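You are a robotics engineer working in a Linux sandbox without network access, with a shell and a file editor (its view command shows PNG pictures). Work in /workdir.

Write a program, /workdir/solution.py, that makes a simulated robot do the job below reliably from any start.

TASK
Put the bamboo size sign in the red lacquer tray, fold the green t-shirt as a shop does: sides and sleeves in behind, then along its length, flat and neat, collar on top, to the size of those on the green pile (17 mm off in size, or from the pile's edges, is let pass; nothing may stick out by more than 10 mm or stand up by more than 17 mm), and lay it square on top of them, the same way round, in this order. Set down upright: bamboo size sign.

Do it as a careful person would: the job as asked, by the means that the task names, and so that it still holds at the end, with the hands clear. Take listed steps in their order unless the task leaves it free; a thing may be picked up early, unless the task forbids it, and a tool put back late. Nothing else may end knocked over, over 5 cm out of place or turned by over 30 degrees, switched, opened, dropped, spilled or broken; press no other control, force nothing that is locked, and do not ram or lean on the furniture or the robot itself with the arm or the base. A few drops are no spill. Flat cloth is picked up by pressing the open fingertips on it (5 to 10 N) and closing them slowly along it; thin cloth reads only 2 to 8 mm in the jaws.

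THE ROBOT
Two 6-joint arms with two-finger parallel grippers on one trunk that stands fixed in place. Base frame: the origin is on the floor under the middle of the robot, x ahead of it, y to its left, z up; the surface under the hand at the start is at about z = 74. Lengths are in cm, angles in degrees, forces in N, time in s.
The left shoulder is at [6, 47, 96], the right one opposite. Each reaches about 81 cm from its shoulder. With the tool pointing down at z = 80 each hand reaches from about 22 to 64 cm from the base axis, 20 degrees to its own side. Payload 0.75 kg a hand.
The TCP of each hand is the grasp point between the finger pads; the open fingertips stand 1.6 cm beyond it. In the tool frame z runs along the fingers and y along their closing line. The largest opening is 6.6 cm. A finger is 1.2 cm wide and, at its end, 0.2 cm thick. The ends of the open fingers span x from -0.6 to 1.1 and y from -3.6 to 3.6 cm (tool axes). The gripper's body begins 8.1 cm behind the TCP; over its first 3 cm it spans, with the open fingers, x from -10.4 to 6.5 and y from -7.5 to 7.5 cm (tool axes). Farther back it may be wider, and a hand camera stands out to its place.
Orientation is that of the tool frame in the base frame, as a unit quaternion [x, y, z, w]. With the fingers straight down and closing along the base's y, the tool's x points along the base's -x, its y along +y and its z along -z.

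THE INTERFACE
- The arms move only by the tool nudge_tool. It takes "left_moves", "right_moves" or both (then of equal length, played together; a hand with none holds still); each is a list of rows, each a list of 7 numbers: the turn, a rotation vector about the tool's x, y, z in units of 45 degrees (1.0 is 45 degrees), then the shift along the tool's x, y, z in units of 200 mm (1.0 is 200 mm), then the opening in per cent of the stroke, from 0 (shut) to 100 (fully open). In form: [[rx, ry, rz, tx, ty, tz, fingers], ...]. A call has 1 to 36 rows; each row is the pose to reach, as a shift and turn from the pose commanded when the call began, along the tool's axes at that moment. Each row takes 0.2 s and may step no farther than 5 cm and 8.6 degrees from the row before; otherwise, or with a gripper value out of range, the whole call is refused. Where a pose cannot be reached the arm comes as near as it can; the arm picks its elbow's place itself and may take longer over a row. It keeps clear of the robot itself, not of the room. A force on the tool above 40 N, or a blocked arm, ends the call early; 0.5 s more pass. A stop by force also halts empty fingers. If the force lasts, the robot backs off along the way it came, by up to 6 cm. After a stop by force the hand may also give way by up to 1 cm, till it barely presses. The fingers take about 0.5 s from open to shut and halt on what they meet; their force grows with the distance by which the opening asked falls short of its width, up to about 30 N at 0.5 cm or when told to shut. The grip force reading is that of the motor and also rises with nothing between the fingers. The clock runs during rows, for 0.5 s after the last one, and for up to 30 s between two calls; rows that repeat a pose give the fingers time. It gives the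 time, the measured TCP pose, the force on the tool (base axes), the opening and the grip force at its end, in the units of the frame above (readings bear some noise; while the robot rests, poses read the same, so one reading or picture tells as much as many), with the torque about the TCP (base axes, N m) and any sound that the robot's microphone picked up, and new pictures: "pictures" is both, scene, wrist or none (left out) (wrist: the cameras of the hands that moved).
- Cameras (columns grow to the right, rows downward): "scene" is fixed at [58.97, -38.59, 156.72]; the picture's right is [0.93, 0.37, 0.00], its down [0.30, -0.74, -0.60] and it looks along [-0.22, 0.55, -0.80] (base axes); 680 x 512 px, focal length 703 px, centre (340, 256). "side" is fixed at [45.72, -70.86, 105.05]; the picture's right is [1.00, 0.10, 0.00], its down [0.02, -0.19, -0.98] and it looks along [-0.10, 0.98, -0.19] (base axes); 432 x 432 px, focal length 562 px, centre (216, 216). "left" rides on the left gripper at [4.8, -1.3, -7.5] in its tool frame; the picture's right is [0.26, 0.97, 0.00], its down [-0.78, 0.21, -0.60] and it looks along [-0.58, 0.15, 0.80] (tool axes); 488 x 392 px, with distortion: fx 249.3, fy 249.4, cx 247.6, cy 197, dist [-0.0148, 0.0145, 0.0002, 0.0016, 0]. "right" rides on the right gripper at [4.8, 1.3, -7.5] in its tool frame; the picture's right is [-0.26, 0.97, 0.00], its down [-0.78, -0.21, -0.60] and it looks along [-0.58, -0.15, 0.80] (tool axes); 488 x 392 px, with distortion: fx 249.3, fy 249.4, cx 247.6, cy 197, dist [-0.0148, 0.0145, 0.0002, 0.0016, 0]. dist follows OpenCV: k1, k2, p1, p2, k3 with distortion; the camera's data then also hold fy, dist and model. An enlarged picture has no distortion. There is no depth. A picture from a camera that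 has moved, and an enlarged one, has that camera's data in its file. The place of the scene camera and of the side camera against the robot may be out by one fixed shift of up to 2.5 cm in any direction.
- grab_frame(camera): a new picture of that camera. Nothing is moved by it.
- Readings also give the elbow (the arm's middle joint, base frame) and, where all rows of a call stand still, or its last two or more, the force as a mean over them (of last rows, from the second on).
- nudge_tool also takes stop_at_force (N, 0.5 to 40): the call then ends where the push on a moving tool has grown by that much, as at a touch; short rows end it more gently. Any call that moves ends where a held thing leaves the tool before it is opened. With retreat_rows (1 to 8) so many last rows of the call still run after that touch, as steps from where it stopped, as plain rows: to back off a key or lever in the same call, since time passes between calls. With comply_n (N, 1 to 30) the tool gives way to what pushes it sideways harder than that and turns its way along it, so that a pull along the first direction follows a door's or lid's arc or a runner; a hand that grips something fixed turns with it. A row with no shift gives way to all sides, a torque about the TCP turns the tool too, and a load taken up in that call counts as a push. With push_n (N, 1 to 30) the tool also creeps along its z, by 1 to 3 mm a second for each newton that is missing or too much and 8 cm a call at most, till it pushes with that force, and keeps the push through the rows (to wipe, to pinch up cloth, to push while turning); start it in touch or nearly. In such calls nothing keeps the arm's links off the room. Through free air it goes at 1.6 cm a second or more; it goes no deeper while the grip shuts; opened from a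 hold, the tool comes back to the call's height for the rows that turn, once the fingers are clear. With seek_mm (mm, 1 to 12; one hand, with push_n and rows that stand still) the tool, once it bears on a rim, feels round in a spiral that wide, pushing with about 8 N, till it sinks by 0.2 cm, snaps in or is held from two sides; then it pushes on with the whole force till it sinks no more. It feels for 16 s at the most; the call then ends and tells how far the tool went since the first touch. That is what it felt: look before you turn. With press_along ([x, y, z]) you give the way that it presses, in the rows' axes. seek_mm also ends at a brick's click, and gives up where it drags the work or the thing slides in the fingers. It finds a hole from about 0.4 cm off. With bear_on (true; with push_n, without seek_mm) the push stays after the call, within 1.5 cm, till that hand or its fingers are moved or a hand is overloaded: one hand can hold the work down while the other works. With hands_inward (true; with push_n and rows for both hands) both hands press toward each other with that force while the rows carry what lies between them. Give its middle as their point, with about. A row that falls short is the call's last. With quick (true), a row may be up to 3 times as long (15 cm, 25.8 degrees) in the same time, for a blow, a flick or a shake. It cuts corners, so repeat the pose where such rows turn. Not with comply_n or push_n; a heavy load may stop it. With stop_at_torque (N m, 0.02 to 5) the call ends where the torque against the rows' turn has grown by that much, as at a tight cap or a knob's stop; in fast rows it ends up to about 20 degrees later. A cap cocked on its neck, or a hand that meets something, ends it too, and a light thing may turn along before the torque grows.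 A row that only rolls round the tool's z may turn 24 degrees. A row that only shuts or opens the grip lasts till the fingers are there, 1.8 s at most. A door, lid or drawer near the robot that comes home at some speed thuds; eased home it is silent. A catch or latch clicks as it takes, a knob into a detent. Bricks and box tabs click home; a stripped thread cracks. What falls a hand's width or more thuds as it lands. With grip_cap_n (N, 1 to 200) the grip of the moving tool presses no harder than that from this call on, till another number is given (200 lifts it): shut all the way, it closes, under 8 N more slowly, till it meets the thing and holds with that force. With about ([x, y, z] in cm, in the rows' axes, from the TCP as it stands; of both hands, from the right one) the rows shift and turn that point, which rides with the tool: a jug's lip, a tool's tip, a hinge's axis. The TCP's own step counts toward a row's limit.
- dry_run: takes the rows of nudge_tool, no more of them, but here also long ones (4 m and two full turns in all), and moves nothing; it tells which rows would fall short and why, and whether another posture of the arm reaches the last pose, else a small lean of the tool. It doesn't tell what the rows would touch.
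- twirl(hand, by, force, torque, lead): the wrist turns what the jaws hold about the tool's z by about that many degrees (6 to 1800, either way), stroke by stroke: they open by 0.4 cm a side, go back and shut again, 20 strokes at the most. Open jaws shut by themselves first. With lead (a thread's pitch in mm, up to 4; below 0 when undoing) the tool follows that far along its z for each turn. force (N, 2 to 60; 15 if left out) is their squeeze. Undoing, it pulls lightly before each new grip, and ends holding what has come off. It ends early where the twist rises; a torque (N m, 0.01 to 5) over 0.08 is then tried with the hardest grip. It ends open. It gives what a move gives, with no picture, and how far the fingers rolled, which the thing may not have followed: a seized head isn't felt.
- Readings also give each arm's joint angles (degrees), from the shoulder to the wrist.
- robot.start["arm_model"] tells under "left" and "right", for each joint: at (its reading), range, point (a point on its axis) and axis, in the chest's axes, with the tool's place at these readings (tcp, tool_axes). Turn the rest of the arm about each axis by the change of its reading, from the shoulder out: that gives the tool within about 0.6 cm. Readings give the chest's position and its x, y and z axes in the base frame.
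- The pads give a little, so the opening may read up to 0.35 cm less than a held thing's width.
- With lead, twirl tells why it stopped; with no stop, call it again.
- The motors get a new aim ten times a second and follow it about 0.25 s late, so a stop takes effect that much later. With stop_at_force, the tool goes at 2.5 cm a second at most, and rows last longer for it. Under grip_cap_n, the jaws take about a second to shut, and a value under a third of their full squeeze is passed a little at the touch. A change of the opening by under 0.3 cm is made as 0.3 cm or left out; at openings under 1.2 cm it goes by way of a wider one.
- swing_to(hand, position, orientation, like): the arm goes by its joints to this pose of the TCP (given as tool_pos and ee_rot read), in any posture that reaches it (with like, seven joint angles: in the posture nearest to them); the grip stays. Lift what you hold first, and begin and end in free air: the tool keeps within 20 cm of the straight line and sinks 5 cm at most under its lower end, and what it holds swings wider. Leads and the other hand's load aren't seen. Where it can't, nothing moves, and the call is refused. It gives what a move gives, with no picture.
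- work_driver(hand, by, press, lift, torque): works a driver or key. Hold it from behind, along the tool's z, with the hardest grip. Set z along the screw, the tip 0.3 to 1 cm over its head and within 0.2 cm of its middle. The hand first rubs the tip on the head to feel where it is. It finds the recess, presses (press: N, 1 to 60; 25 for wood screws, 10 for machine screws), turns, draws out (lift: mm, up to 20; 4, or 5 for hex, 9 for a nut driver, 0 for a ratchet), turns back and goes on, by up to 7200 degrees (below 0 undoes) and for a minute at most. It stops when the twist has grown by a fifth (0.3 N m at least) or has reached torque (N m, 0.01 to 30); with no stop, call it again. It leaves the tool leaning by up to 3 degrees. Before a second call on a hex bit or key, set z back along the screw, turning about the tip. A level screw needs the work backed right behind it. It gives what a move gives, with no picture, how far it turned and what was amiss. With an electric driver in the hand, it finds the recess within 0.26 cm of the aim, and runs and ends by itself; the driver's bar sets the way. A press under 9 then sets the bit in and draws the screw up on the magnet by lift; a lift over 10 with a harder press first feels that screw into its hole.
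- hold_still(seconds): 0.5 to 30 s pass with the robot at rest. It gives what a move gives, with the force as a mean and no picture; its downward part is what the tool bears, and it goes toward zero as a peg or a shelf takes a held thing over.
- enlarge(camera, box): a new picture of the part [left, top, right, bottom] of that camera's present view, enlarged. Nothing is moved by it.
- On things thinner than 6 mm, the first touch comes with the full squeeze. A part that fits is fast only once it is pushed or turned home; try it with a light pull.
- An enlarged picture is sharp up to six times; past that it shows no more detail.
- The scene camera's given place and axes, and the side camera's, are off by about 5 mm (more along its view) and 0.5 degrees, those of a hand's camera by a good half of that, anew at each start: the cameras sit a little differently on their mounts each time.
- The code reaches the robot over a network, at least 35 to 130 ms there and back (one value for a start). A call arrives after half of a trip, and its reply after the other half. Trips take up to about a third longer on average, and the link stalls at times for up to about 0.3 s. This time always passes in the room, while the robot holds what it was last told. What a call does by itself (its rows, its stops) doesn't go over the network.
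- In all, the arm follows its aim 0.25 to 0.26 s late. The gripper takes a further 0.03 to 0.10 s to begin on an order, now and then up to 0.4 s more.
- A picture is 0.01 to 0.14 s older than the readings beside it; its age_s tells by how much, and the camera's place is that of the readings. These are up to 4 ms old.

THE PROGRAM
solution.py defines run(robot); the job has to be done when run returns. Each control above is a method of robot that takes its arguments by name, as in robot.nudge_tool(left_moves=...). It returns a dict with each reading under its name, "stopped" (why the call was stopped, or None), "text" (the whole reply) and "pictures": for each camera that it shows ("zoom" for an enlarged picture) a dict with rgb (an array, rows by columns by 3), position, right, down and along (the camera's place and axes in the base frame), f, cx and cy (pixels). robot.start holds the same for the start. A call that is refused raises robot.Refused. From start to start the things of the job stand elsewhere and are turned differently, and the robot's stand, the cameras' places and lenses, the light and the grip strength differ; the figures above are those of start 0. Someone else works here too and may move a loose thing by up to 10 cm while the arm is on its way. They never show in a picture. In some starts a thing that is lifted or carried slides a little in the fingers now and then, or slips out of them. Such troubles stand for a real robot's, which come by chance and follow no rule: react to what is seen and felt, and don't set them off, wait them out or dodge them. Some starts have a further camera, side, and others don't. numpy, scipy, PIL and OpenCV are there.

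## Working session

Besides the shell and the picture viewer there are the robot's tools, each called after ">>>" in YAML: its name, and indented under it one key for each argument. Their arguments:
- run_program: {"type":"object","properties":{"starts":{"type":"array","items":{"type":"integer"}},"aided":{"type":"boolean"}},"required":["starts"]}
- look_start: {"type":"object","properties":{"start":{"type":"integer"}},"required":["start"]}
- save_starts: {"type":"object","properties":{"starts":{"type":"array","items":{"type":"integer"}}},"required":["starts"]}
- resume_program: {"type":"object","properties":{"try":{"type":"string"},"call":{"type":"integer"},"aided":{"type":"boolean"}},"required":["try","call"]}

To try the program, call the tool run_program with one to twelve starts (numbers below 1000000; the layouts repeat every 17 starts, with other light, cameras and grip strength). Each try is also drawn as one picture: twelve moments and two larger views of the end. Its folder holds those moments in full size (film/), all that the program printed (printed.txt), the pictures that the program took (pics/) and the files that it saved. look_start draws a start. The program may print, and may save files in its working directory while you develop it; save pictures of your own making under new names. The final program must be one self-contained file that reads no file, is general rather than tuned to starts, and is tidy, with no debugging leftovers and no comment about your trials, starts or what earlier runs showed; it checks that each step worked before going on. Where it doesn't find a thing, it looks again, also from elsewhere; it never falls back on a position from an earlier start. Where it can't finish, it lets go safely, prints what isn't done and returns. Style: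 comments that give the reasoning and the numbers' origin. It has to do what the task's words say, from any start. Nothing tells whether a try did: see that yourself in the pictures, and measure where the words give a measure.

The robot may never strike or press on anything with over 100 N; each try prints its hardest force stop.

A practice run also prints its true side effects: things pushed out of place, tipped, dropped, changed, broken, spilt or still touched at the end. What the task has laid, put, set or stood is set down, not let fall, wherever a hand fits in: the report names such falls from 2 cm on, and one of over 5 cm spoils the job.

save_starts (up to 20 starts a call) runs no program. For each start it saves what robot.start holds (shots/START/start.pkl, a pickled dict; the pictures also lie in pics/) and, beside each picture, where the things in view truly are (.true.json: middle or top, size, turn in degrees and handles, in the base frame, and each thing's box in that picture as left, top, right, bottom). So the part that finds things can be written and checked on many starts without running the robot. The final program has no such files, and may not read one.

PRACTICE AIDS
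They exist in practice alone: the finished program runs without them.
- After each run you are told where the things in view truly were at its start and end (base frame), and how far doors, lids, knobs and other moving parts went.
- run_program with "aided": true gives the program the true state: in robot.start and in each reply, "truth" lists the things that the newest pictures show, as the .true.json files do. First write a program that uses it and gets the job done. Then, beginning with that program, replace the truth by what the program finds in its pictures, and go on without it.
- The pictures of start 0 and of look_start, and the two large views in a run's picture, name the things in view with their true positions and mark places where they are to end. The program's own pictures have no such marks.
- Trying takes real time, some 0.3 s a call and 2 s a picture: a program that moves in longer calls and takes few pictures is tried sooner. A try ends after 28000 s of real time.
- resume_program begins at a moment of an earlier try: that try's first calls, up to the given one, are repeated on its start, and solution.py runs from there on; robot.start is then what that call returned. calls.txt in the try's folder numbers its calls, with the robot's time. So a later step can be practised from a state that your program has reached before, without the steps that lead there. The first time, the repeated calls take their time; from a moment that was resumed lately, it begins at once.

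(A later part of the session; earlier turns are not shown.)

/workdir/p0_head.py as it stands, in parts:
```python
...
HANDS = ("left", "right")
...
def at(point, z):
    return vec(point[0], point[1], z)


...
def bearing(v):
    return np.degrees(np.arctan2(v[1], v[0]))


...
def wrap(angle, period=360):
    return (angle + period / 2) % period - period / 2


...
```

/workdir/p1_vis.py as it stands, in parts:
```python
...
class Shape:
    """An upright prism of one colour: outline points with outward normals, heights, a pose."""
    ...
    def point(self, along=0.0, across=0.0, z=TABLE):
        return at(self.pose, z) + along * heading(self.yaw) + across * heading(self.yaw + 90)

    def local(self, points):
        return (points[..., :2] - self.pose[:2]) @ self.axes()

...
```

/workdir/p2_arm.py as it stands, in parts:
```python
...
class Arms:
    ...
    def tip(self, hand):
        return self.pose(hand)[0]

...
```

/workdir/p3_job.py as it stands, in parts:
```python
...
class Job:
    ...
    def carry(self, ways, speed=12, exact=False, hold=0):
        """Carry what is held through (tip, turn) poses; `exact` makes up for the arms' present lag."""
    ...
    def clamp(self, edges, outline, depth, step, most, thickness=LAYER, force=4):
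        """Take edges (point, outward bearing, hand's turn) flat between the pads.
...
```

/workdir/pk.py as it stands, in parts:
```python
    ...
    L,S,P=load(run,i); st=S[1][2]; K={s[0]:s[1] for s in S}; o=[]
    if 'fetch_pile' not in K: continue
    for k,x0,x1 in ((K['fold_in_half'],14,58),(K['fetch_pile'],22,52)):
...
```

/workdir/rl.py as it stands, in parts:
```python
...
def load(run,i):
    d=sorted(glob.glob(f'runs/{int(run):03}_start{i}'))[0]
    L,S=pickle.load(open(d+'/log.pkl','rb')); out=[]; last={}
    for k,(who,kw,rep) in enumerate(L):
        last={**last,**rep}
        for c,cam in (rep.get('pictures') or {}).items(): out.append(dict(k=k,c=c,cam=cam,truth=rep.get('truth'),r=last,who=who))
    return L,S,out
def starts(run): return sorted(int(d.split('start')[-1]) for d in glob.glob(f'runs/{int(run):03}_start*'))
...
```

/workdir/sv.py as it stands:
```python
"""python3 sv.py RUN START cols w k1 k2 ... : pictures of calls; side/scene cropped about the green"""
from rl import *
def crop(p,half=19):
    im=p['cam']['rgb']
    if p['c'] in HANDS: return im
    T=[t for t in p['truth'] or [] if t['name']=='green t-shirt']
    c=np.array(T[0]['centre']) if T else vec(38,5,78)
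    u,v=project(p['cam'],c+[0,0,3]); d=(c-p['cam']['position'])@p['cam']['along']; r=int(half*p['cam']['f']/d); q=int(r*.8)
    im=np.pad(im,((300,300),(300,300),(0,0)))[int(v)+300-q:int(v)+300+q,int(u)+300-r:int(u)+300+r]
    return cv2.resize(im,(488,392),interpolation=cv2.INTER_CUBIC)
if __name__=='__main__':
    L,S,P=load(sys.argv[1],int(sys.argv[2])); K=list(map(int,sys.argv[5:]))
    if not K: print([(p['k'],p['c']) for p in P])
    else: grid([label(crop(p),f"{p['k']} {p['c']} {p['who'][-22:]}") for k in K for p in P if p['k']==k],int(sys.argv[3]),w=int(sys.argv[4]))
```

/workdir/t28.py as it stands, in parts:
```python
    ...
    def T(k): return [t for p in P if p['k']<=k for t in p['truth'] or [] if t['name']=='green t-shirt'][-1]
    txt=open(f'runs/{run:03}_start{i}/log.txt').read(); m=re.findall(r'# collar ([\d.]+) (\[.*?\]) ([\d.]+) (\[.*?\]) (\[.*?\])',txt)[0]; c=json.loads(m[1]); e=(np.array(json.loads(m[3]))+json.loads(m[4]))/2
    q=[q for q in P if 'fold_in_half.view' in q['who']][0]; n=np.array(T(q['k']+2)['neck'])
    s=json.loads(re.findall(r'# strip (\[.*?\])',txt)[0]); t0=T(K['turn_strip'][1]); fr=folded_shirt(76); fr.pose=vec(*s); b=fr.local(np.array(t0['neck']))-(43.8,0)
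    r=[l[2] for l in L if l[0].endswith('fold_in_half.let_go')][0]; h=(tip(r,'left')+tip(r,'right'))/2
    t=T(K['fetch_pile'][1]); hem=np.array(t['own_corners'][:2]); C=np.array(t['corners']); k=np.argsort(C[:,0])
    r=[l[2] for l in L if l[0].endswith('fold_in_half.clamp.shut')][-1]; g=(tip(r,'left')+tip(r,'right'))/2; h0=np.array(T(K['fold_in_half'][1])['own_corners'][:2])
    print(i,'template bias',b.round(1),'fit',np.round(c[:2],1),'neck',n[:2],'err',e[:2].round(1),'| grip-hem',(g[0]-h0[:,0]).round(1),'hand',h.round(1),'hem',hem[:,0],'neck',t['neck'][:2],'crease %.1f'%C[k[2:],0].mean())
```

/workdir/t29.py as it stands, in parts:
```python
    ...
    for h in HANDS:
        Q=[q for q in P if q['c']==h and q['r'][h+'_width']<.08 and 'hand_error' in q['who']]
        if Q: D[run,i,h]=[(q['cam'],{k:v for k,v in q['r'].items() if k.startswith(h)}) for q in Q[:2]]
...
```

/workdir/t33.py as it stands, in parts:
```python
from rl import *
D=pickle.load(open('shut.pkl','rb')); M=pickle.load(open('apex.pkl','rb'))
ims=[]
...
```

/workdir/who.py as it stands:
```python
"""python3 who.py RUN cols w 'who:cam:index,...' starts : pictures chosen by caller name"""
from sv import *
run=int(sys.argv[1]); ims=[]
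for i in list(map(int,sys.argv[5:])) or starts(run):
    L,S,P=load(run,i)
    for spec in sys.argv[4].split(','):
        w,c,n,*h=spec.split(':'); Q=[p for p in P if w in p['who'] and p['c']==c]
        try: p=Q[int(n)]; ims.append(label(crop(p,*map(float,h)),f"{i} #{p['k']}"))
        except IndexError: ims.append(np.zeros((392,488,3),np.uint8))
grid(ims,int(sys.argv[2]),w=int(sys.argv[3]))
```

```bash
cd /workdir && cat t31.py; python3 t31.py 17 18 | tail -30
```

```text
from rl import *
import re,json
for run in map(int,sys.argv[1:]):
  R=[]
  for i in starts(run):
    L,S,P=load(run,i); K={s[0]:s for s in S}
    if 'check_pile' not in K: continue
    def T(k,n='green t-shirt'): return [t for p in P if p['k']<=k for t in p['truth'] or [] if t['name']==n and (n[0]=='g' or t['centre'][2]>76)][-1]
    k=K['lay_on_pile'][1]; st=K['lay_on_pile'][2]; p=T(k,'folded green t-shirt'); t=T(k)
    txt=open(f'runs/{run:03}_start{i}/log.txt').read(); txt=txt[txt.index('== lay_on_pile'):]
    E=np.array([json.loads(x) for x in re.findall(r'hand error \w+ (\[.*?\])',txt)][:4]); pk=json.loads(re.findall(r'# packet (\[.*?\])',txt)[0])
    c=np.array(t['corners']); o=np.argsort(c[:,0]); cr=c[o[2:]].mean(0); yaw=bearing(cr-t['centre'])
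    r=[l[2] for l in L if l[0]=='lay_on_pile.clamp.shut'][-1]; g=(tip(r,'left')+tip(r,'right'))/2; gy=bearing(tip(r,'left')-tip(r,'right'))-90
    G=folded_shirt(76); G.pose=at(g,gy); pile=folded_shirt(76); pile.pose=at(p['centre'],p['yaw']+90)
    q=[q for q in P if q['who'].endswith('lay_on_pile.snap') and q['c']=='left'][-2]; l,r=tip(q['r'],'left'),tip(q['r'],'right'); H=folded_shirt(76); H.pose=at((l+r)/2,bearing(l-r)-90)
    t1=T(q['k']); t2=T(K['check_pile'][1]); t3=T(1e9); p3=T(1e9,'folded green t-shirt'); P3=folded_shirt(76); P3.pose=at(p3['centre'],p3['yaw']+90)
    def near(t,F): c=F.local(np.array(t['corners'])); return c[np.argsort(c[:,0])[:2],1].mean()
    R.append([pk[1]-cr[1],wrap(pk[2]-180-yaw),E[2:,1].mean(),G.local(cr)[1],G.local(np.array(t['centre']))[1],st['poses'][3][1]-p['centre'][1],E[:2,1].mean(),pile.local(H.pose)[1],wrap(H.yaw-pile.yaw),near(t1,H),H.local(np.array(t1['centre']))[1],near(t1,pile),near(t2,pile),pile.local(np.array(t1['centre']))[1],pile.local(np.array(t2['centre']))[1],P3.local(np.array(t3['centre']))[1]])
    print(i,'pk err %4.1f yaw %3.0f hy %4.1f | in grip crease %4.1f ctr %4.1f | pile err %4.1f hy %4.1f hands %4.1f yaw %3.0f | in hands near %4.1f ctr %4.1f | near %4.1f -> %4.1f ctr %4.1f -> %4.1f -> %4.1f'%tuple(R[-1]))
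  print(np.mean(R,0).round(1),np.std(R,0).round(2))
200 pk err  0.5 yaw   2 hy -0.3 | in grip crease -1.0 ctr -0.3 | pile err  0.5 hy -0.4 hands  1.0 yaw  -0 | in hands near -0.4 ctr -0.3 | near  0.6 ->  0.4 ctr  0.7 ->  0.7 ->  0.6
201 pk err  0.3 yaw   1 hy  0.1 | in grip crease -0.2 ctr  0.4 | pile err  0.2 hy -0.0 hands  0.3 yaw   2 | in hands near -0.2 ctr -0.1 | near  0.1 -> -0.0 ctr  0.4 ->  0.1 ->  0.2
202 pk err -0.1 yaw  -1 hy -0.2 | in grip crease -0.1 ctr  0.1 | pile err -0.1 hy -0.3 hands  0.2 yaw   0 | in hands near -0.4 ctr -0.4 | near -0.2 -> -0.0 ctr -0.2 -> -0.2 ->  0.5
203 pk err -0.5 yaw  -1 hy -0.5 | in grip crease -0.6 ctr -0.7 | pile err -0.2 hy -0.4 hands  0.4 yaw   3 | in hands near -0.4 ctr -0.7 | near -0.1 -> -0.1 ctr -0.1 -> -0.2 -> -0.2
204 pk err -0.8 yaw  -4 hy -0.4 | in grip crease  0.1 ctr -0.2 | pile err  0.1 hy -0.3 hands  0.5 yaw  -1 | in hands near  0.2 ctr  0.0 | near  0.7 ->  0.1 ctr  0.5 ->  0.4 ->  0.6
205 pk err  0.2 yaw   2 hy  0.1 | in grip crease -0.4 ctr  0.0 | pile err  0.3 hy  0.0 hands  0.3 yaw   2 | in hands near -0.1 ctr  0.0 | near  0.1 -> -0.2 ctr  0.5 ->  0.5 ->  0.5
206 pk err -0.6 yaw  -0 hy -0.1 | in grip crease  0.3 ctr  1.3 | pile err -0.2 hy -0.2 hands  0.0 yaw   1 | in hands near  0.4 ctr  0.3 | near  0.4 ->  0.0 ctr  0.4 ->  0.3 ->  0.9
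208 pk err -0.1 yaw   1 hy -0.1 | in grip crease -0.2 ctr  0.3 | pile err -0.2 hy -0.2 hands  0.0 yaw  -3 | in hands near -0.5 ctr -0.2 | near -0.5 ->  0.0 ctr -0.4 -> -0.8 -> -0.3
214 pk err  0.1 yaw   1 hy -0.3 | in grip crease -0.6 ctr  0.2 | pile err  0.2 hy  0.1 hands  0.1 yaw   4 | in hands near  0.2 ctr  0.3 | near  0.3 ->  0.1 ctr  0.8 ->  0.8 ->  0.8
216 pk err -0.7 yaw  -3 hy -0.2 | in grip crease  0.3 ctr  0.8 | pile err -0.1 hy -0.3 hands  0.4 yaw   3 | in hands near  0.1 ctr  0.9 | near  0.4 ->  0.0 ctr  1.5 ->  1.5 ->  1.9
[-0.2 -0.3 -0.2 -0.2  0.2  0.1 -0.2  0.3  1.  -0.1 -0.   0.2  0.   0.4
  0.3  0.6] [0.43 1.88 0.19 0.39 0.53 0.22 0.16 0.28 1.96 0.3  0.41 0.35 0.15 0.52
 0.6  0.58]
306 pk err  0.2 yaw   1 hy  0.3 | in grip crease  0.1 ctr -0.0 | pile err  0.2 hy -0.3 hands  0.4 yaw  -0 | in hands near -0.2 ctr  0.6 | near  0.2 ->  0.4 ctr  1.0 ->  0.9 ->  1.0
309 pk err  0.4 yaw   1 hy -0.1 | in grip crease -0.6 ctr -1.1 | pile err  0.2 hy -0.7 hands  0.7 yaw  -0 | in hands near -1.5 ctr -0.7 | near -0.8 -> -1.3 ctr -0.0 -> -0.3 -> -0.3
311 pk err  0.3 yaw   1 hy  0.1 | in grip crease -0.5 ctr  0.4 | pile err  0.3 hy  0.2 hands  0.1 yaw   4 | in hands near -0.0 ctr  0.3 | near  0.0 -> -0.7 ctr  0.7 ->  0.7 ->  0.6
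312 pk err -0.2 yaw  -1 hy -0.3 | in grip crease -0.1 ctr -0.3 | pile err  0.1 hy -0.2 hands  0.5 yaw   2 | in hands near -0.5 ctr  0.3 | near  0.0 ->  0.1 ctr  1.0 ->  0.8 ->  1.1
313 pk err -0.6 yaw  -1 hy -0.3 | in grip crease -0.1 ctr  0.1 | pile err -0.2 hy -0.0 hands -0.2 yaw   3 | in hands near  0.4 ctr  0.3 | near  0.2 -> -0.1 ctr  0.4 ->  0.4 ->  0.3
314 pk err  0.0 yaw   0 hy -0.0 | in grip crease -0.3 ctr -0.2 | pile err  0.4 hy  0.1 hands  0.5 yaw   2 | in hands near  0.0 ctr -0.1 | near  0.5 ->  0.1 ctr  0.6 ->  0.3 ->  0.3
315 pk err -0.4 yaw   0 hy  0.1 | in grip crease  0.4 ctr  0.9 | pile err -0.1 hy -0.0 hands  0.0 yaw  -1 | in hands near  0.6 ctr  1.4 | near  0.6 ->  1.0 ctr  1.4 ->  1.4 ->  1.4
316 pk err -0.6 yaw  -3 hy -0.6 | in grip crease -0.1 ctr -0.3 | pile err  0.1 hy  0.1 hands -0.1 yaw   3 | in hands near  0.3 ctr  0.5 | near  0.2 ->  0.0 ctr  0.6 ->  0.5 ->  0.6
317 pk err -0.5 yaw  -3 hy -0.3 | in grip crease -0.0 ctr -0.9 | pile err  0.1 hy -0.5 hands  0.7 yaw   2 | in hands near -0.2 ctr -0.3 | near  0.4 -> -0.0 ctr  0.5 ->  0.4 ->  0.3
318 pk err  0.1 yaw   1 hy -0.2 | in grip crease -0.2 ctr  0.6 | pile err  0.2 hy -0.0 hands  0.4 yaw   0 | in hands near  0.3 ctr  1.0 | near  0.7 ->  0.6 ctr  1.5 ->  1.4 ->  1.7
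319 pk err  0.1 yaw   1 hy -0.0 | in grip crease -0.1 ctr  0.5 | pile err  0.4 hy -0.4 hands  0.8 yaw   0 | in hands near -0.1 ctr  0.8 | near  0.6 ->  1.1 ctr  1.6 ->  1.7 ->  1.7
322 pk err -0.3 yaw  -2 hy  0.0 | in grip crease  0.0 ctr -0.7 | pile err  0.2 hy -0.2 hands  0.1 yaw   1 | in hands near -0.5 ctr -0.5 | near -0.4 -> -0.5 ctr -0.3 -> -0.3 -> -0.4
[-0.1 -0.3 -0.1 -0.1 -0.1  0.1 -0.2  0.3  1.3 -0.1  0.3  0.2  0.1  0.8
  0.7  0.7] [0.35 1.55 0.22 0.25 0.58 0.16 0.27 0.31 1.39 0.54 0.6  0.44 0.67 0.55
 0.6  0.66]
```

```bash
cd /workdir && python3 ends.py 18 4 lay_on_pile.look:left:0
```

```text
(no output)
```

View /workdir/v/a.jpg

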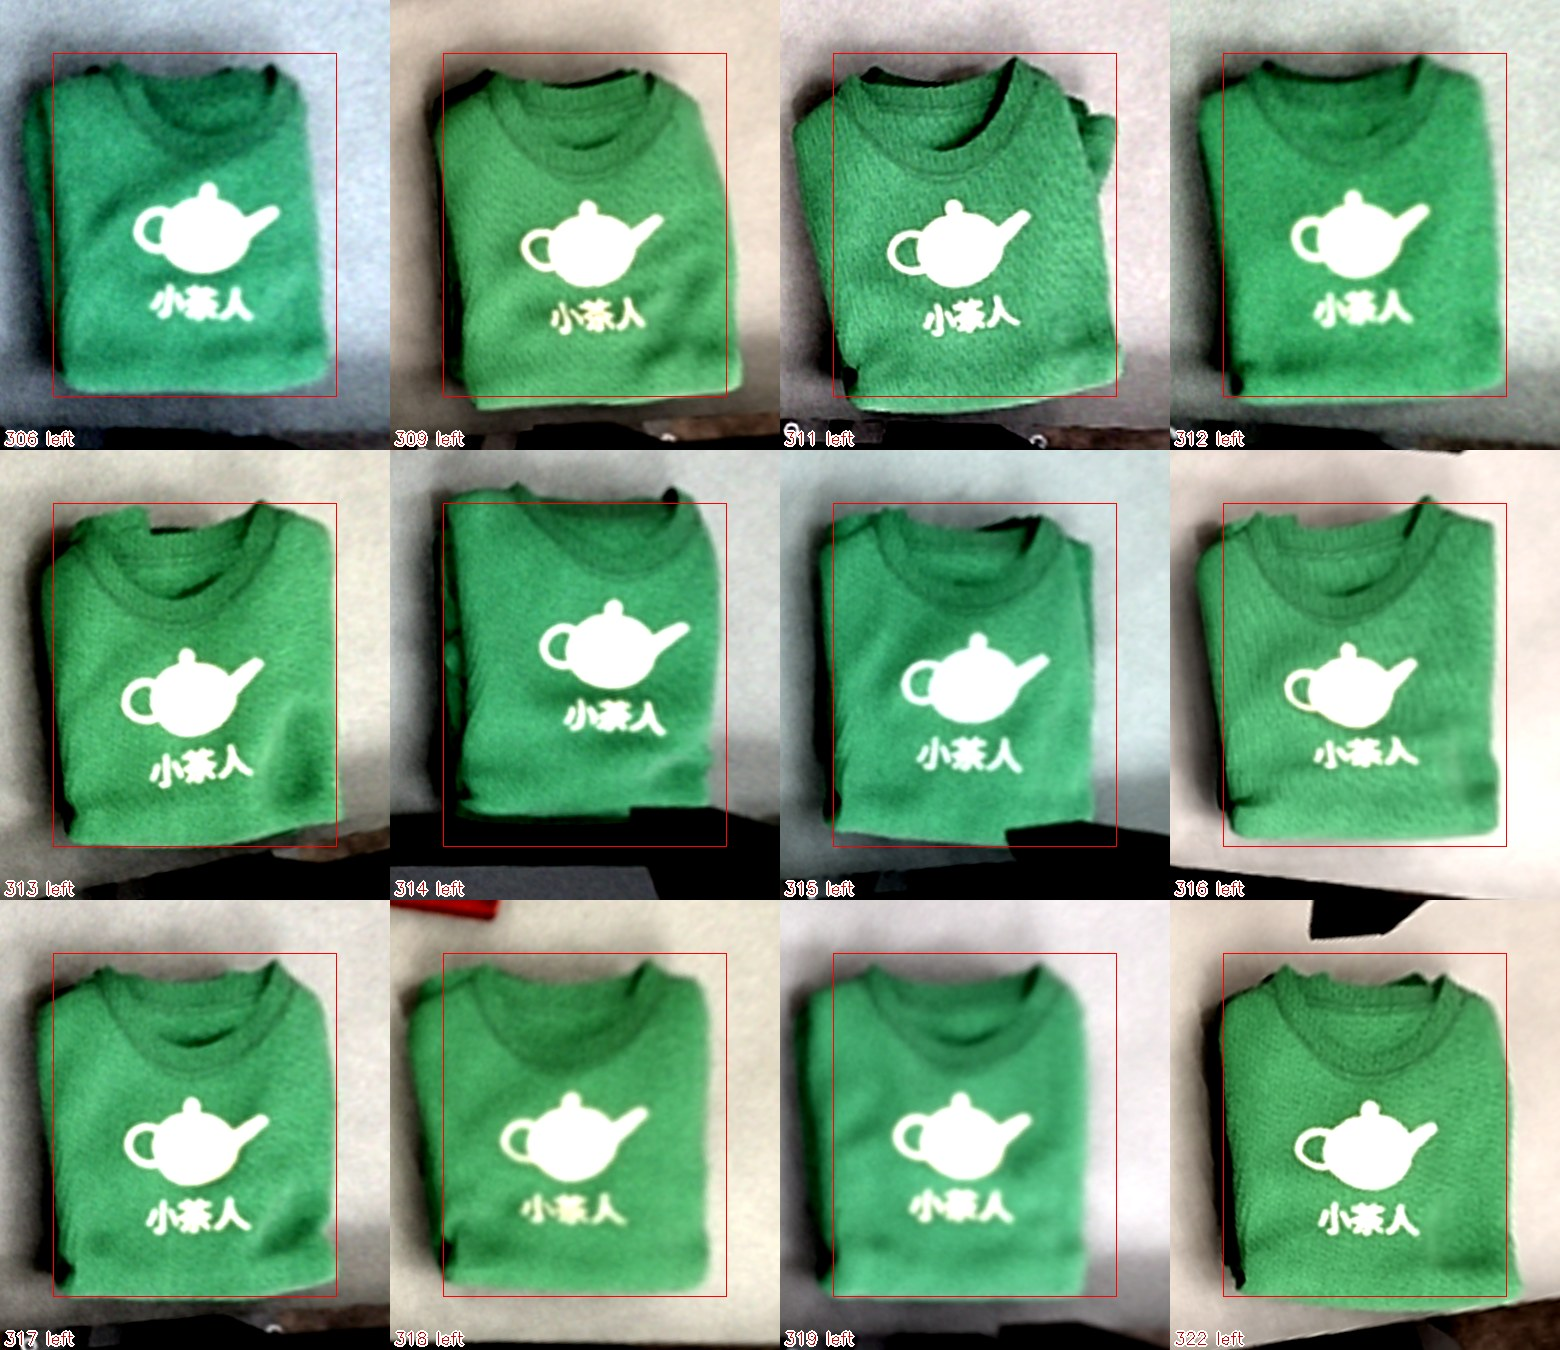

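```bash
cd /workdir && cat > t34.py <<'E'
from rl import *
import re,json
M=pickle.load(open('apex.pkl','rb')); R=[]
for run in map(int,sys.argv[1:]):
  for i in starts(run):
    L,S,P=load(run,i); K={s[0]:s for s in S}
    if 'check_pile' not in K: continue
    def T(k,n='green t-shirt'): return [t for p in P if p['k']<=k for t in p['truth'] or [] if t['name']==n and (n[0]=='g' or t['centre'][2]>76)][-1]
    k=K['lay_on_pile'][1]; st=K['lay_on_pile'][2]; p=T(k,'folded green t-shirt'); t=T(k)
    txt=open(f'runs/{run:03}_start{i}/log.txt').read(); txt=txt[txt.index('== lay_on_pile'):]
    E=np.array([json.loads(x) for x in re.findall(r'hand error \w+ (\[.*?\])',txt)][:4])[:,:3]
    Q=[q for q in P if q['k']>k and 'hand_error' in q['who']][:4]
    C=np.array([Rotation.from_quat(q['r'][q['c']+'_ee_rot']).as_matrix()@at(M[run,i,q['c']][0,:2]-(.85,0),0) for q in Q]) if run<19 else 0
    F=lambda pose:Shape('green',np.zeros((1,2)),0,[0],pose)
    pk=F(json.loads(re.findall(r'# packet (\[.*?\])',txt)[0])); pl=F(st['poses'][3]); pile=F(at(p['centre'],p['yaw']+90))
    sh=[l[2] for l in L if l[0]=='lay_on_pile.clamp.shut'][-1]
    q=[q for q in P if q['who'].endswith('lay_on_pile.snap') and q['c']=='left'][-2]; t2=T(K['check_pile'][1])
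    fr=lambda l,r:F(at((l+r)/2,bearing(l-r)-90))
    row=[]
    for e in (0*E,E,E+C,np.repeat((E+C).reshape(2,2,3).mean(1),2,0),(E+C)/2+np.repeat((E+C).reshape(2,2,3).mean(1),2,0)/2):
        G=fr(tip(sh,'left')+e[2],tip(sh,'right')+e[3]); H=fr(tip(q['r'],'left')+e[0],tip(q['r'],'right')+e[1])
        def land(x): a,b=G.local(x); return pl.local(H.point(-a,b))
        row+=[pile.local(np.array(t2['centre']))[1]-land(pk.point(10))[1],*(pile.local(np.array(t2['neck']))-land(np.array(t['neck'])))]
    R.append(row)
R=np.array(R).reshape(-1,5,3)
for n,k in zip('none raw corrected mean half'.split(),range(5)): print(n,R[:,k].mean(0).round(2),R[:,k].std(0).round(2),'last12',R[-12:,k].mean(0).round(2),R[-12:,k].std(0).round(2))
E
python3 t34.py 17 18
```

```text
none [ 0.21  0.25 -0.02] [0.53 0.71 0.93] last12 [0.51 0.43 0.37] [0.32 0.67 0.52]
raw [0.39 0.1  0.34] [0.58 0.54 1.22] last12 [0.67 0.27 0.62] [0.39 0.4  0.85]
corrected [0.31 0.02 0.16] [0.58 0.57 1.04] last12 [0.59 0.17 0.44] [0.43 0.37 0.49]
mean [0.27 0.02 0.04] [0.57 0.56 0.96] last12 [0.6  0.17 0.46] [0.44 0.36 0.61]
half [0.29 0.02 0.1 ] [0.57 0.56 0.95] last12 [0.59 0.17 0.45] [0.42 0.36 0.47]
```

```bash
cd /workdir && cat > t35.py <<'E'
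from rl import *
import re,json
M=pickle.load(open('apex.pkl','rb')); R=[]
for run in map(int,sys.argv[1:]):
  for i in starts(run):
    L,S,P=load(run,i); K={s[0]:s for s in S}
    if 'check_pile' not in K: continue
    def T(k,n='green t-shirt'): return [t for p in P if p['k']<=k for t in p['truth'] or [] if t['name']==n and (n[0]=='g' or t['centre'][2]>76)][-1]
    k=K['lay_on_pile'][1]; st=K['lay_on_pile'][2]; p=T(k,'folded green t-shirt'); t=T(k)
    txt=open(f'runs/{run:03}_start{i}/log.txt').read(); txt=txt[txt.index('== lay_on_pile'):]
    E=np.array([json.loads(x) for x in re.findall(r'hand error \w+ (\[.*?\])',txt)][:4])[:,:3]
    Q=[q for q in P if q['k']>k and 'hand_error' in q['who']][:4]
    e=E+(np.array([Rotation.from_quat(q['r'][q['c']+'_ee_rot']).as_matrix()@at(M[run,i,q['c']][0,:2]-(.85,0),0) for q in Q]) if run<19 else 0)
    F=lambda pose:Shape('green',np.zeros((1,2)),0,[0],pose)
    pk=F(json.loads(re.findall(r'# packet (\[.*?\])',txt)[0])); pl=F(st['poses'][3]); pile=F(at(p['centre'],p['yaw']+90))
    sh=[l[2] for l in L if l[0]=='lay_on_pile.clamp.shut'][-1]; t2=T(K['check_pile'][1])
    fr=lambda l,r:F(at((l+r)/2,bearing(l-r)-90)); G=fr(tip(sh,'left')+e[2],tip(sh,'right')+e[3]); n0=G.local(np.array(t['neck']))
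    row=[]
    for j,l in enumerate(L):
        if l[0]=='lay_on_pile.carry.reach':
            a,b=tip(l[2],'left')+e[0],tip(l[2],'right')+e[1]; H=fr(a,b)
            n=[t for q in P if q['k'] in (j+1,j+2) and L[j+1][0].endswith('snap') for t in q['truth'] or [] if t['name']=='green t-shirt']
            row.append([*pl.local(H.pose),(a+b)[2]/2-78.2,wrap(H.yaw-pl.yaw),(a-b)[2],pile.local(np.array(n[0]['neck']))[1]-n0[1] if n else np.nan])
    row.append([0,0,0,0,0,pile.local(np.array(t2['neck']))[1]-n0[1]])
    R.append(row); print(i,' | '.join('%4.1f %2.0f %4.1f %4.1f'%(r[1],r[3],r[4],r[5]) for r in row[2:]))
R=np.array([r for r in R if len(r)==len(R[0])]); np.set_printoptions(suppress=True); print('x y z yaw dz neck'); print(np.hstack([np.nanmean(R,0),np.nanstd(R,0)]).round(2))
E
python3 t35.py 18 2>/dev/null
```

```text
306 -0.0 -1  1.1  nan |  0.4 -1 -0.6  1.1 |  0.3 -2 -1.7  0.6 |  0.5 -1 -1.6  nan |  0.1 -1  0.3  0.4 |  0.1 -1 -0.2  0.8 |  0.0  0  0.0  0.5
309  0.0  0  0.6  nan |  0.2 -2 -0.5  1.6 |  0.3 -1 -1.7  1.1 |  0.2 -1 -0.4  nan |  0.2 -1 -0.1  1.7 | -0.1  2 -0.1  2.4 |  0.0  0  0.0  1.6
311 -0.0  2  0.4  nan |  0.2  3  0.4  1.2 |  0.1  4 -0.6  1.0 |  0.1  3 -0.6  nan | -0.1  3  0.7  1.1 |  0.1  4 -0.2  1.4 |  0.0  0  0.0  1.2
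312 -0.2  2  0.8  nan |  0.2  1  0.3  0.6 |  0.2  1  0.1  0.9 |  0.0  1 -0.4  nan | -0.1  1  0.5  0.6 |  0.1  3 -0.2  1.4 |  0.0  0  0.0  0.3
313  0.0  1  0.9  nan |  0.2 -0 -0.9 -0.8 |  0.4  1 -2.0 -0.7 |  0.4  1 -0.5  nan |  0.1  2  0.3 -0.3 |  0.0  0  0.4  0.3 |  0.0  0  0.0  0.2
314  0.2 -5  1.3  nan |  0.0 -3  0.9  1.3 |  0.2 -3 -0.5  0.2 |  0.2 -3  0.3  nan |  0.0 -3  0.7  0.2 |  0.2 -0  0.9  1.1 |  0.0  0  0.0  0.6
315 -0.2 -3  1.4  nan |  0.2 -2  0.1  1.3 |  0.2 -2  0.1  1.3 |  0.1 -2 -0.1  nan |  0.0 -3  0.6  1.0 | -0.0 -1  0.2  1.2 |  0.0  0  0.0  0.9
316 -0.6 -4  1.1  nan | -0.2 -2  1.1  nan |  0.3 -3 -0.2 -0.4 |  0.4 -3 -0.1 -0.2 |  0.5 -3 -0.6  nan |  0.2  0  0.3 -0.1 | -0.2  1  0.4  1.1 |  0.0  0  0.0  1.2
317  0.2  2  0.1  nan |  0.4  0 -0.8  0.7 |  0.3  0 -1.6  0.3 |  0.4  1 -0.6  nan |  0.2  2 -0.6  0.7 |  0.2  2 -0.4  1.2 |  0.0  0  0.0  1.0
318 -0.4  1  1.0  nan |  0.0  0  0.5  1.5 | -0.1 -0  0.3  1.8 | -0.0 -1  0.3  nan | -0.4  1  1.2  1.8 | -0.2  1 -0.1  1.0 |  0.0  0  0.0  0.2
319 -0.3 -0  1.3  nan |  0.2 -1  0.2  1.3 |  0.2 -1 -0.5  0.8 |  0.2 -1 -0.7  nan | -0.1 -0  0.6  0.7 | -0.0  2  0.2  0.9 |  0.0  0  0.0  0.8
322  0.0 -1  0.3  nan |  0.2 -3 -0.0  0.0 |  0.3 -2 -0.9 -0.3 |  0.5 -1 -0.2  nan |  0.1 -1  0.0  0.2 | -0.1 -1  0.6  0.4 |  0.0  0  0.0  0.1
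x y z yaw dz neck
[[ 12.37 -23.68  21.74   1.57  -0.04    nan   2.49   1.56   0.19   4.92
    0.45    nan]
 [ 14.15  -0.55  17.7   -0.2    0.07    nan   0.31   0.34   0.31   1.84
    0.54    nan]
 [ 14.14  -0.05  15.39  -0.17   0.85    nan   0.2    0.18   0.39   2.33
    0.43    nan]
 [  6.16   0.2   14.27  -0.73  -0.04   0.89   0.23   0.12   0.26   1.68
    0.55   0.69]
 [  1.42   0.22  11.43  -0.48  -0.82   0.65   0.26   0.13   0.31   1.91
    0.79   0.69]
 [ -1.41   0.24   7.34  -0.34  -0.42    nan   0.27   0.16   0.31   1.65
    0.5     nan]
 [ -2.66   0.02   4.22   0.06   0.4    0.73   0.23   0.16   0.21   1.79
    0.46   0.6 ]
 [ -6.68   0.02   2.23   0.96   0.11   1.1    0.51   0.12   0.17   1.62
    0.38   0.55]
 [  0.     0.     0.     0.     0.     0.66   0.     0.     0.     0.
    0.     0.44]]
```

```bash
cd /workdir && python3 who.py 18 4 400 'fold_in_half.view:left:0,fold_in_half.view:right:0,fold_in_half.snap:left:-1,fold_in_half.snap:scene:0:22' 306 311 314; grep -h "# collar" runs/018*/log.txt
```

```text
  # collar 0.76 [27.26, -0.54, 179.86] 180.81 [-0.08, -0.08, -0.33, 0.03, 0.15, 2.28] [-0.02, -0.17, 0.1, -0.45, -0.22, 0.8] [-0.42, -0.22, -0.0] [-0.09, 0.04, -0.0]
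  # collar 0.75 [26.26, -1.84, 179.65] 180.15 [0.43, 0.13, -0.33, 1.47, -2.39, -2.26] [-0.53, -0.21, -0.02, -0.96, 2.48, 0.47] [-0.31, 0.1, -0.0] [0.05, 0.03, -0.0]
  # collar 0.96 [26.01, 0.05, 182.75] 179.28 [-0.31, 0.4, 0.17, 1.31, 1.14, -0.26] [-0.24, 0.17, 0.21, 0.76, 1.01, 1.54] [0.45, -0.3, -0.0] [0.26, 0.14, -0.0]
  # collar 0.97 [26.84, -1.99, 181.83] 181.41 [-0.25, -0.03, 0.64, -0.01, 1.21, 1.74] [-0.19, 0.3, 0.19, 1.25, 1.0, -1.86] [0.09, 0.17, -0.0] [-0.45, 0.03, -0.0]
  # collar 0.99 [26.29, -2.39, 184.02] 184.24 [-0.0, 0.11, -0.37, 0.83, -0.99, -1.67] [0.12, 0.04, -0.13, 0.01, -1.22, -0.96] [0.3, 0.89, -0.0] [0.48, 0.3, -0.0]
  # collar 0.73 [26.14, -0.89, 180.58] 180.57 [0.23, -0.7, 0.19, -2.77, -0.4, 1.6] [-0.07, 0.26, 0.05, 0.8, -0.18, -1.05] [-1.7, -0.2, -0.0] [-0.96, -0.28, -0.0]
  # collar 0.71 [26.75, 0.76, 181.58] 179.57 [-0.1, -0.32, 0.15, -0.78, 0.45, 2.18] [-0.03, -0.07, -0.09, -0.82, -0.21, 0.78] [-0.71, 0.28, -0.0] [0.13, -0.08, -0.0]
  # collar 0.89 [26.54, -0.84, 183.9] 182.42 [-0.06, -0.2, -0.16, -1.58, 0.34, -1.91] [0.01, -0.07, -0.04, -1.16, -0.57, 0.53] [-0.22, -0.12, -0.0] [0.33, -0.42, -0.0]
  # collar 0.97 [25.51, -0.42, 181.76] 180.67 [0.03, -0.01, 0.22, -0.41, -0.34, -0.4] [-0.05, -0.09, 0.01, 0.49, 0.19, -0.22] [0.08, 0.01, -0.0] [-0.35, 0.25, -0.0]
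  # collar 1.0 [27.34, -0.86, 182.72] 181.25 [-0.18, -0.4, -0.09, -1.84, 0.05, 2.35] [-0.3, -0.23, -0.17, -1.89, 0.54, -0.47] [-0.51, 0.06, -0.0] [0.56, 0.12, -0.0]
  # collar 0.74 [26.83, 0.51, 182.23] 180.42 [-0.21, -0.43, 0.37, -1.7, 0.2, 2.75] [-0.09, -0.15, -0.19, -1.23, 0.07, 2.31] [-0.05, -0.06, -0.0] [0.19, -0.19, -0.0]
  # collar 0.92 [25.22, -2.11, 181.08] 181.93 [-0.1, 0.24, -0.54, 1.11, -0.13, -4.03] [-0.05, 0.26, 0.13, 1.41, 0.3, 2.28] [-0.1, -0.0, -0.0] [-0.62, 0.28, -0.0]
```

View /workdir/v/a.jpg

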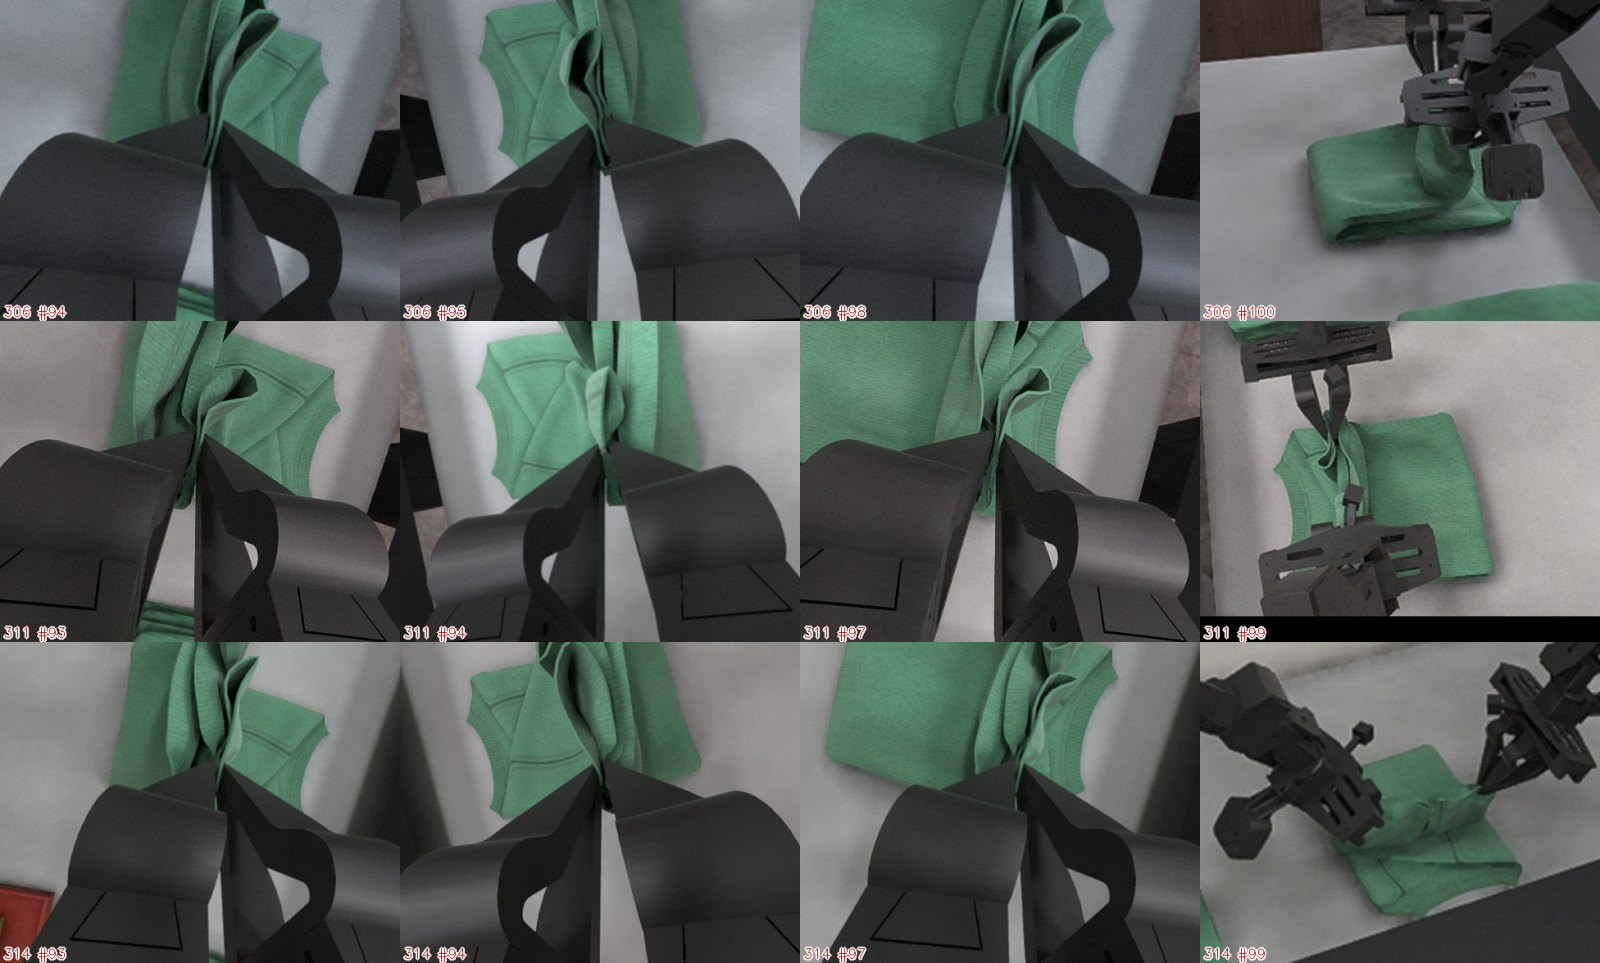

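```bash
cd /workdir && cat > t36.py <<'E'
from rl import *
import re,json
M=pickle.load(open('apex.pkl','rb')); R=[]
for run in map(int,sys.argv[1:]):
  for i in starts(run):
    L,S,P=load(run,i); K={s[0]:s for s in S}
    if 'fetch_pile' not in K: continue
    def T(k,n='green t-shirt'): return [t for p in P if p['k']<=k for t in p['truth'] or [] if t['name']==n][-1]
    k=K['fold_in_half'][1]; t=T(k); t2=T(K['fetch_pile'][1])
    txt=open(f'runs/{run:03}_start{i}/log.txt').read(); txt=txt[txt.index('== fold_in_half'):]
    E=np.array([json.loads(x) for x in re.findall(r'hand error \w+ (\[.*?\])',txt)][:2])[:,:3]
    Q=[q for q in P if q['k']>k and 'hand_error' in q['who']][:2]
    e=E+(np.array([Rotation.from_quat(q['r'][q['c']+'_ee_rot']).as_matrix()@at(M[run,i,q['c']][0,:2]-(.85,0),0) for q in Q]) if run<19 else 0)
    F=lambda pose:Shape('green',np.zeros((1,2)),0,[0],pose)
    st=F(json.loads(re.findall(r'# strip (\[.*?\])',txt)[0])); m=re.findall(r'# collar ([\d.]+) (\[.*?\]) ([\d.]+)',txt)[0]; co=F(at(json.loads(m[1]),float(m[2])))
    sh=[l[2] for l in L if l[0]=='fold_in_half.clamp.shut'][-1]; g=np.array([st.local(tip(sh,h)+e[j]) for j,h in enumerate(HANDS)])
    r=[l[2] for l in L if l[0].endswith('fold_in_half.let_go')][0]; a=np.array([co.local(tip(r,h)) for h in HANDS])
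    rel=lambda t,f:f.local(np.mean(t['own_corners'][:2],0))-f.local(np.array(t['neck']))
    C=np.array(t2['corners']); o=np.argsort(C[:,0])
    R.append([g[:,0].mean(),g[0,0]-g[1,0],g[:,1].mean(),a[:,0].mean(),a[0,0]-a[1,0],a[:,1].mean(),(rel(t2,co)-rel(t,st))[1],rel(t2,co)[0],C[o[2:],0].mean()-t2['neck'][0]])
    print(i,'grip depth %.1f skew %4.1f aside %4.1f | land %.1f skew %4.1f aside %4.1f | scissor %4.1f hem past neck %4.1f len %.1f'%tuple(R[-1]))
R=np.array(R); print(R.mean(0).round(2),R.std(0).round(2))
def fit(y,*X): A=np.column_stack([np.ones(len(y)),*X]); c=np.linalg.lstsq(A,y,rcond=None)[0]; print(c.round(2),(y-A@c).std().round(2))
fit(R[:,6],R[:,5]-R[:,2]); fit(R[:,6],R[:,5],R[:,2],R[:,1]+R[:,4]); fit(R[-12:,8],R[-12:,0])
E
python3 t36.py 17 18
```

```text
200 grip depth 2.5 skew -0.7 aside  0.5 | land -3.3 skew -0.1 aside -0.4 | scissor -2.2 hem past neck  1.3 len 19.5
201 grip depth 2.6 skew  0.1 aside -0.1 | land -3.5 skew  0.0 aside -0.0 | scissor -0.4 hem past neck  1.7 len 19.3
202 grip depth 2.9 skew -1.0 aside  0.2 | land -3.5 skew  0.1 aside  0.2 | scissor -1.1 hem past neck  1.4 len 18.9
203 grip depth 2.5 skew -1.5 aside -0.0 | land -3.0 skew -0.1 aside  0.1 | scissor  1.5 hem past neck  1.6 len 18.8
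204 grip depth 2.9 skew -0.4 aside  0.1 | land -3.3 skew  0.0 aside -0.1 | scissor -0.9 hem past neck  1.2 len 19.9
205 grip depth 2.7 skew -0.3 aside  0.2 | land -3.4 skew -0.2 aside -0.0 | scissor -1.5 hem past neck  0.1 len 20.5
206 grip depth 2.9 skew  0.3 aside -0.1 | land -3.2 skew -0.3 aside -0.2 | scissor -0.2 hem past neck  0.7 len 19.9
208 grip depth 2.8 skew -0.3 aside  0.2 | land -3.1 skew -0.1 aside  0.1 | scissor -0.6 hem past neck  1.4 len 19.5
214 grip depth 2.8 skew -0.3 aside  0.2 | land -3.2 skew -0.2 aside -0.2 | scissor -0.4 hem past neck  1.6 len 19.1
216 grip depth 2.8 skew -0.6 aside  0.0 | land -3.6 skew  0.0 aside -0.5 | scissor  0.6 hem past neck  1.4 len 19.1
306 grip depth 2.9 skew -0.2 aside  0.3 | land -4.3 skew -0.1 aside -0.1 | scissor -1.1 hem past neck  1.4 len 19.8
309 grip depth 2.8 skew -0.6 aside -0.0 | land -4.5 skew -0.1 aside -0.1 | scissor -2.2 hem past neck  1.3 len 19.8
311 grip depth 2.3 skew -0.4 aside  0.1 | land -4.7 skew -0.3 aside  0.3 | scissor -0.7 hem past neck  1.1 len 19.5
312 grip depth 2.7 skew -0.4 aside  0.3 | land -4.5 skew -0.1 aside  0.2 | scissor -0.2 hem past neck  0.3 len 20.2
313 grip depth 2.5 skew -0.0 aside -0.3 | land -4.2 skew  0.1 aside -0.0 | scissor  0.3 hem past neck  2.5 len 18.9
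314 grip depth 2.9 skew  0.6 aside  0.5 | land -4.3 skew -0.2 aside -0.1 | scissor -1.9 hem past neck  0.1 len 20.5
315 grip depth 3.1 skew  0.5 aside -0.0 | land -4.4 skew  0.0 aside -0.2 | scissor  0.1 hem past neck  1.5 len 19.2
316 grip depth 2.8 skew -1.0 aside  0.3 | land -4.2 skew  0.1 aside -0.2 | scissor  0.4 hem past neck  1.4 len 19.7
317 grip depth 2.5 skew -0.3 aside -0.3 | land -4.3 skew  0.1 aside -0.0 | scissor -0.3 hem past neck  1.8 len 19.2
318 grip depth 2.7 skew  0.3 aside  0.1 | land -4.7 skew  0.2 aside -0.5 | scissor -1.0 hem past neck  1.7 len 19.6
319 grip depth 2.7 skew -0.5 aside  0.4 | land -4.4 skew -0.1 aside -0.4 | scissor -2.5 hem past neck  0.5 len 19.8
322 grip depth 2.9 skew -1.0 aside -0.1 | land -4.2 skew  0.0 aside  0.2 | scissor  0.3 hem past neck  1.4 len 19.8
[ 2.74 -0.35  0.11 -3.9  -0.06 -0.09 -0.63  1.26 19.57] [0.18 0.5  0.21 0.56 0.13 0.21 0.98 0.56 0.47]
[-0.35  1.43] 0.85
[-0.52  0.04 -2.65 -0.43] 0.79
[17.59  0.76] 0.4
```

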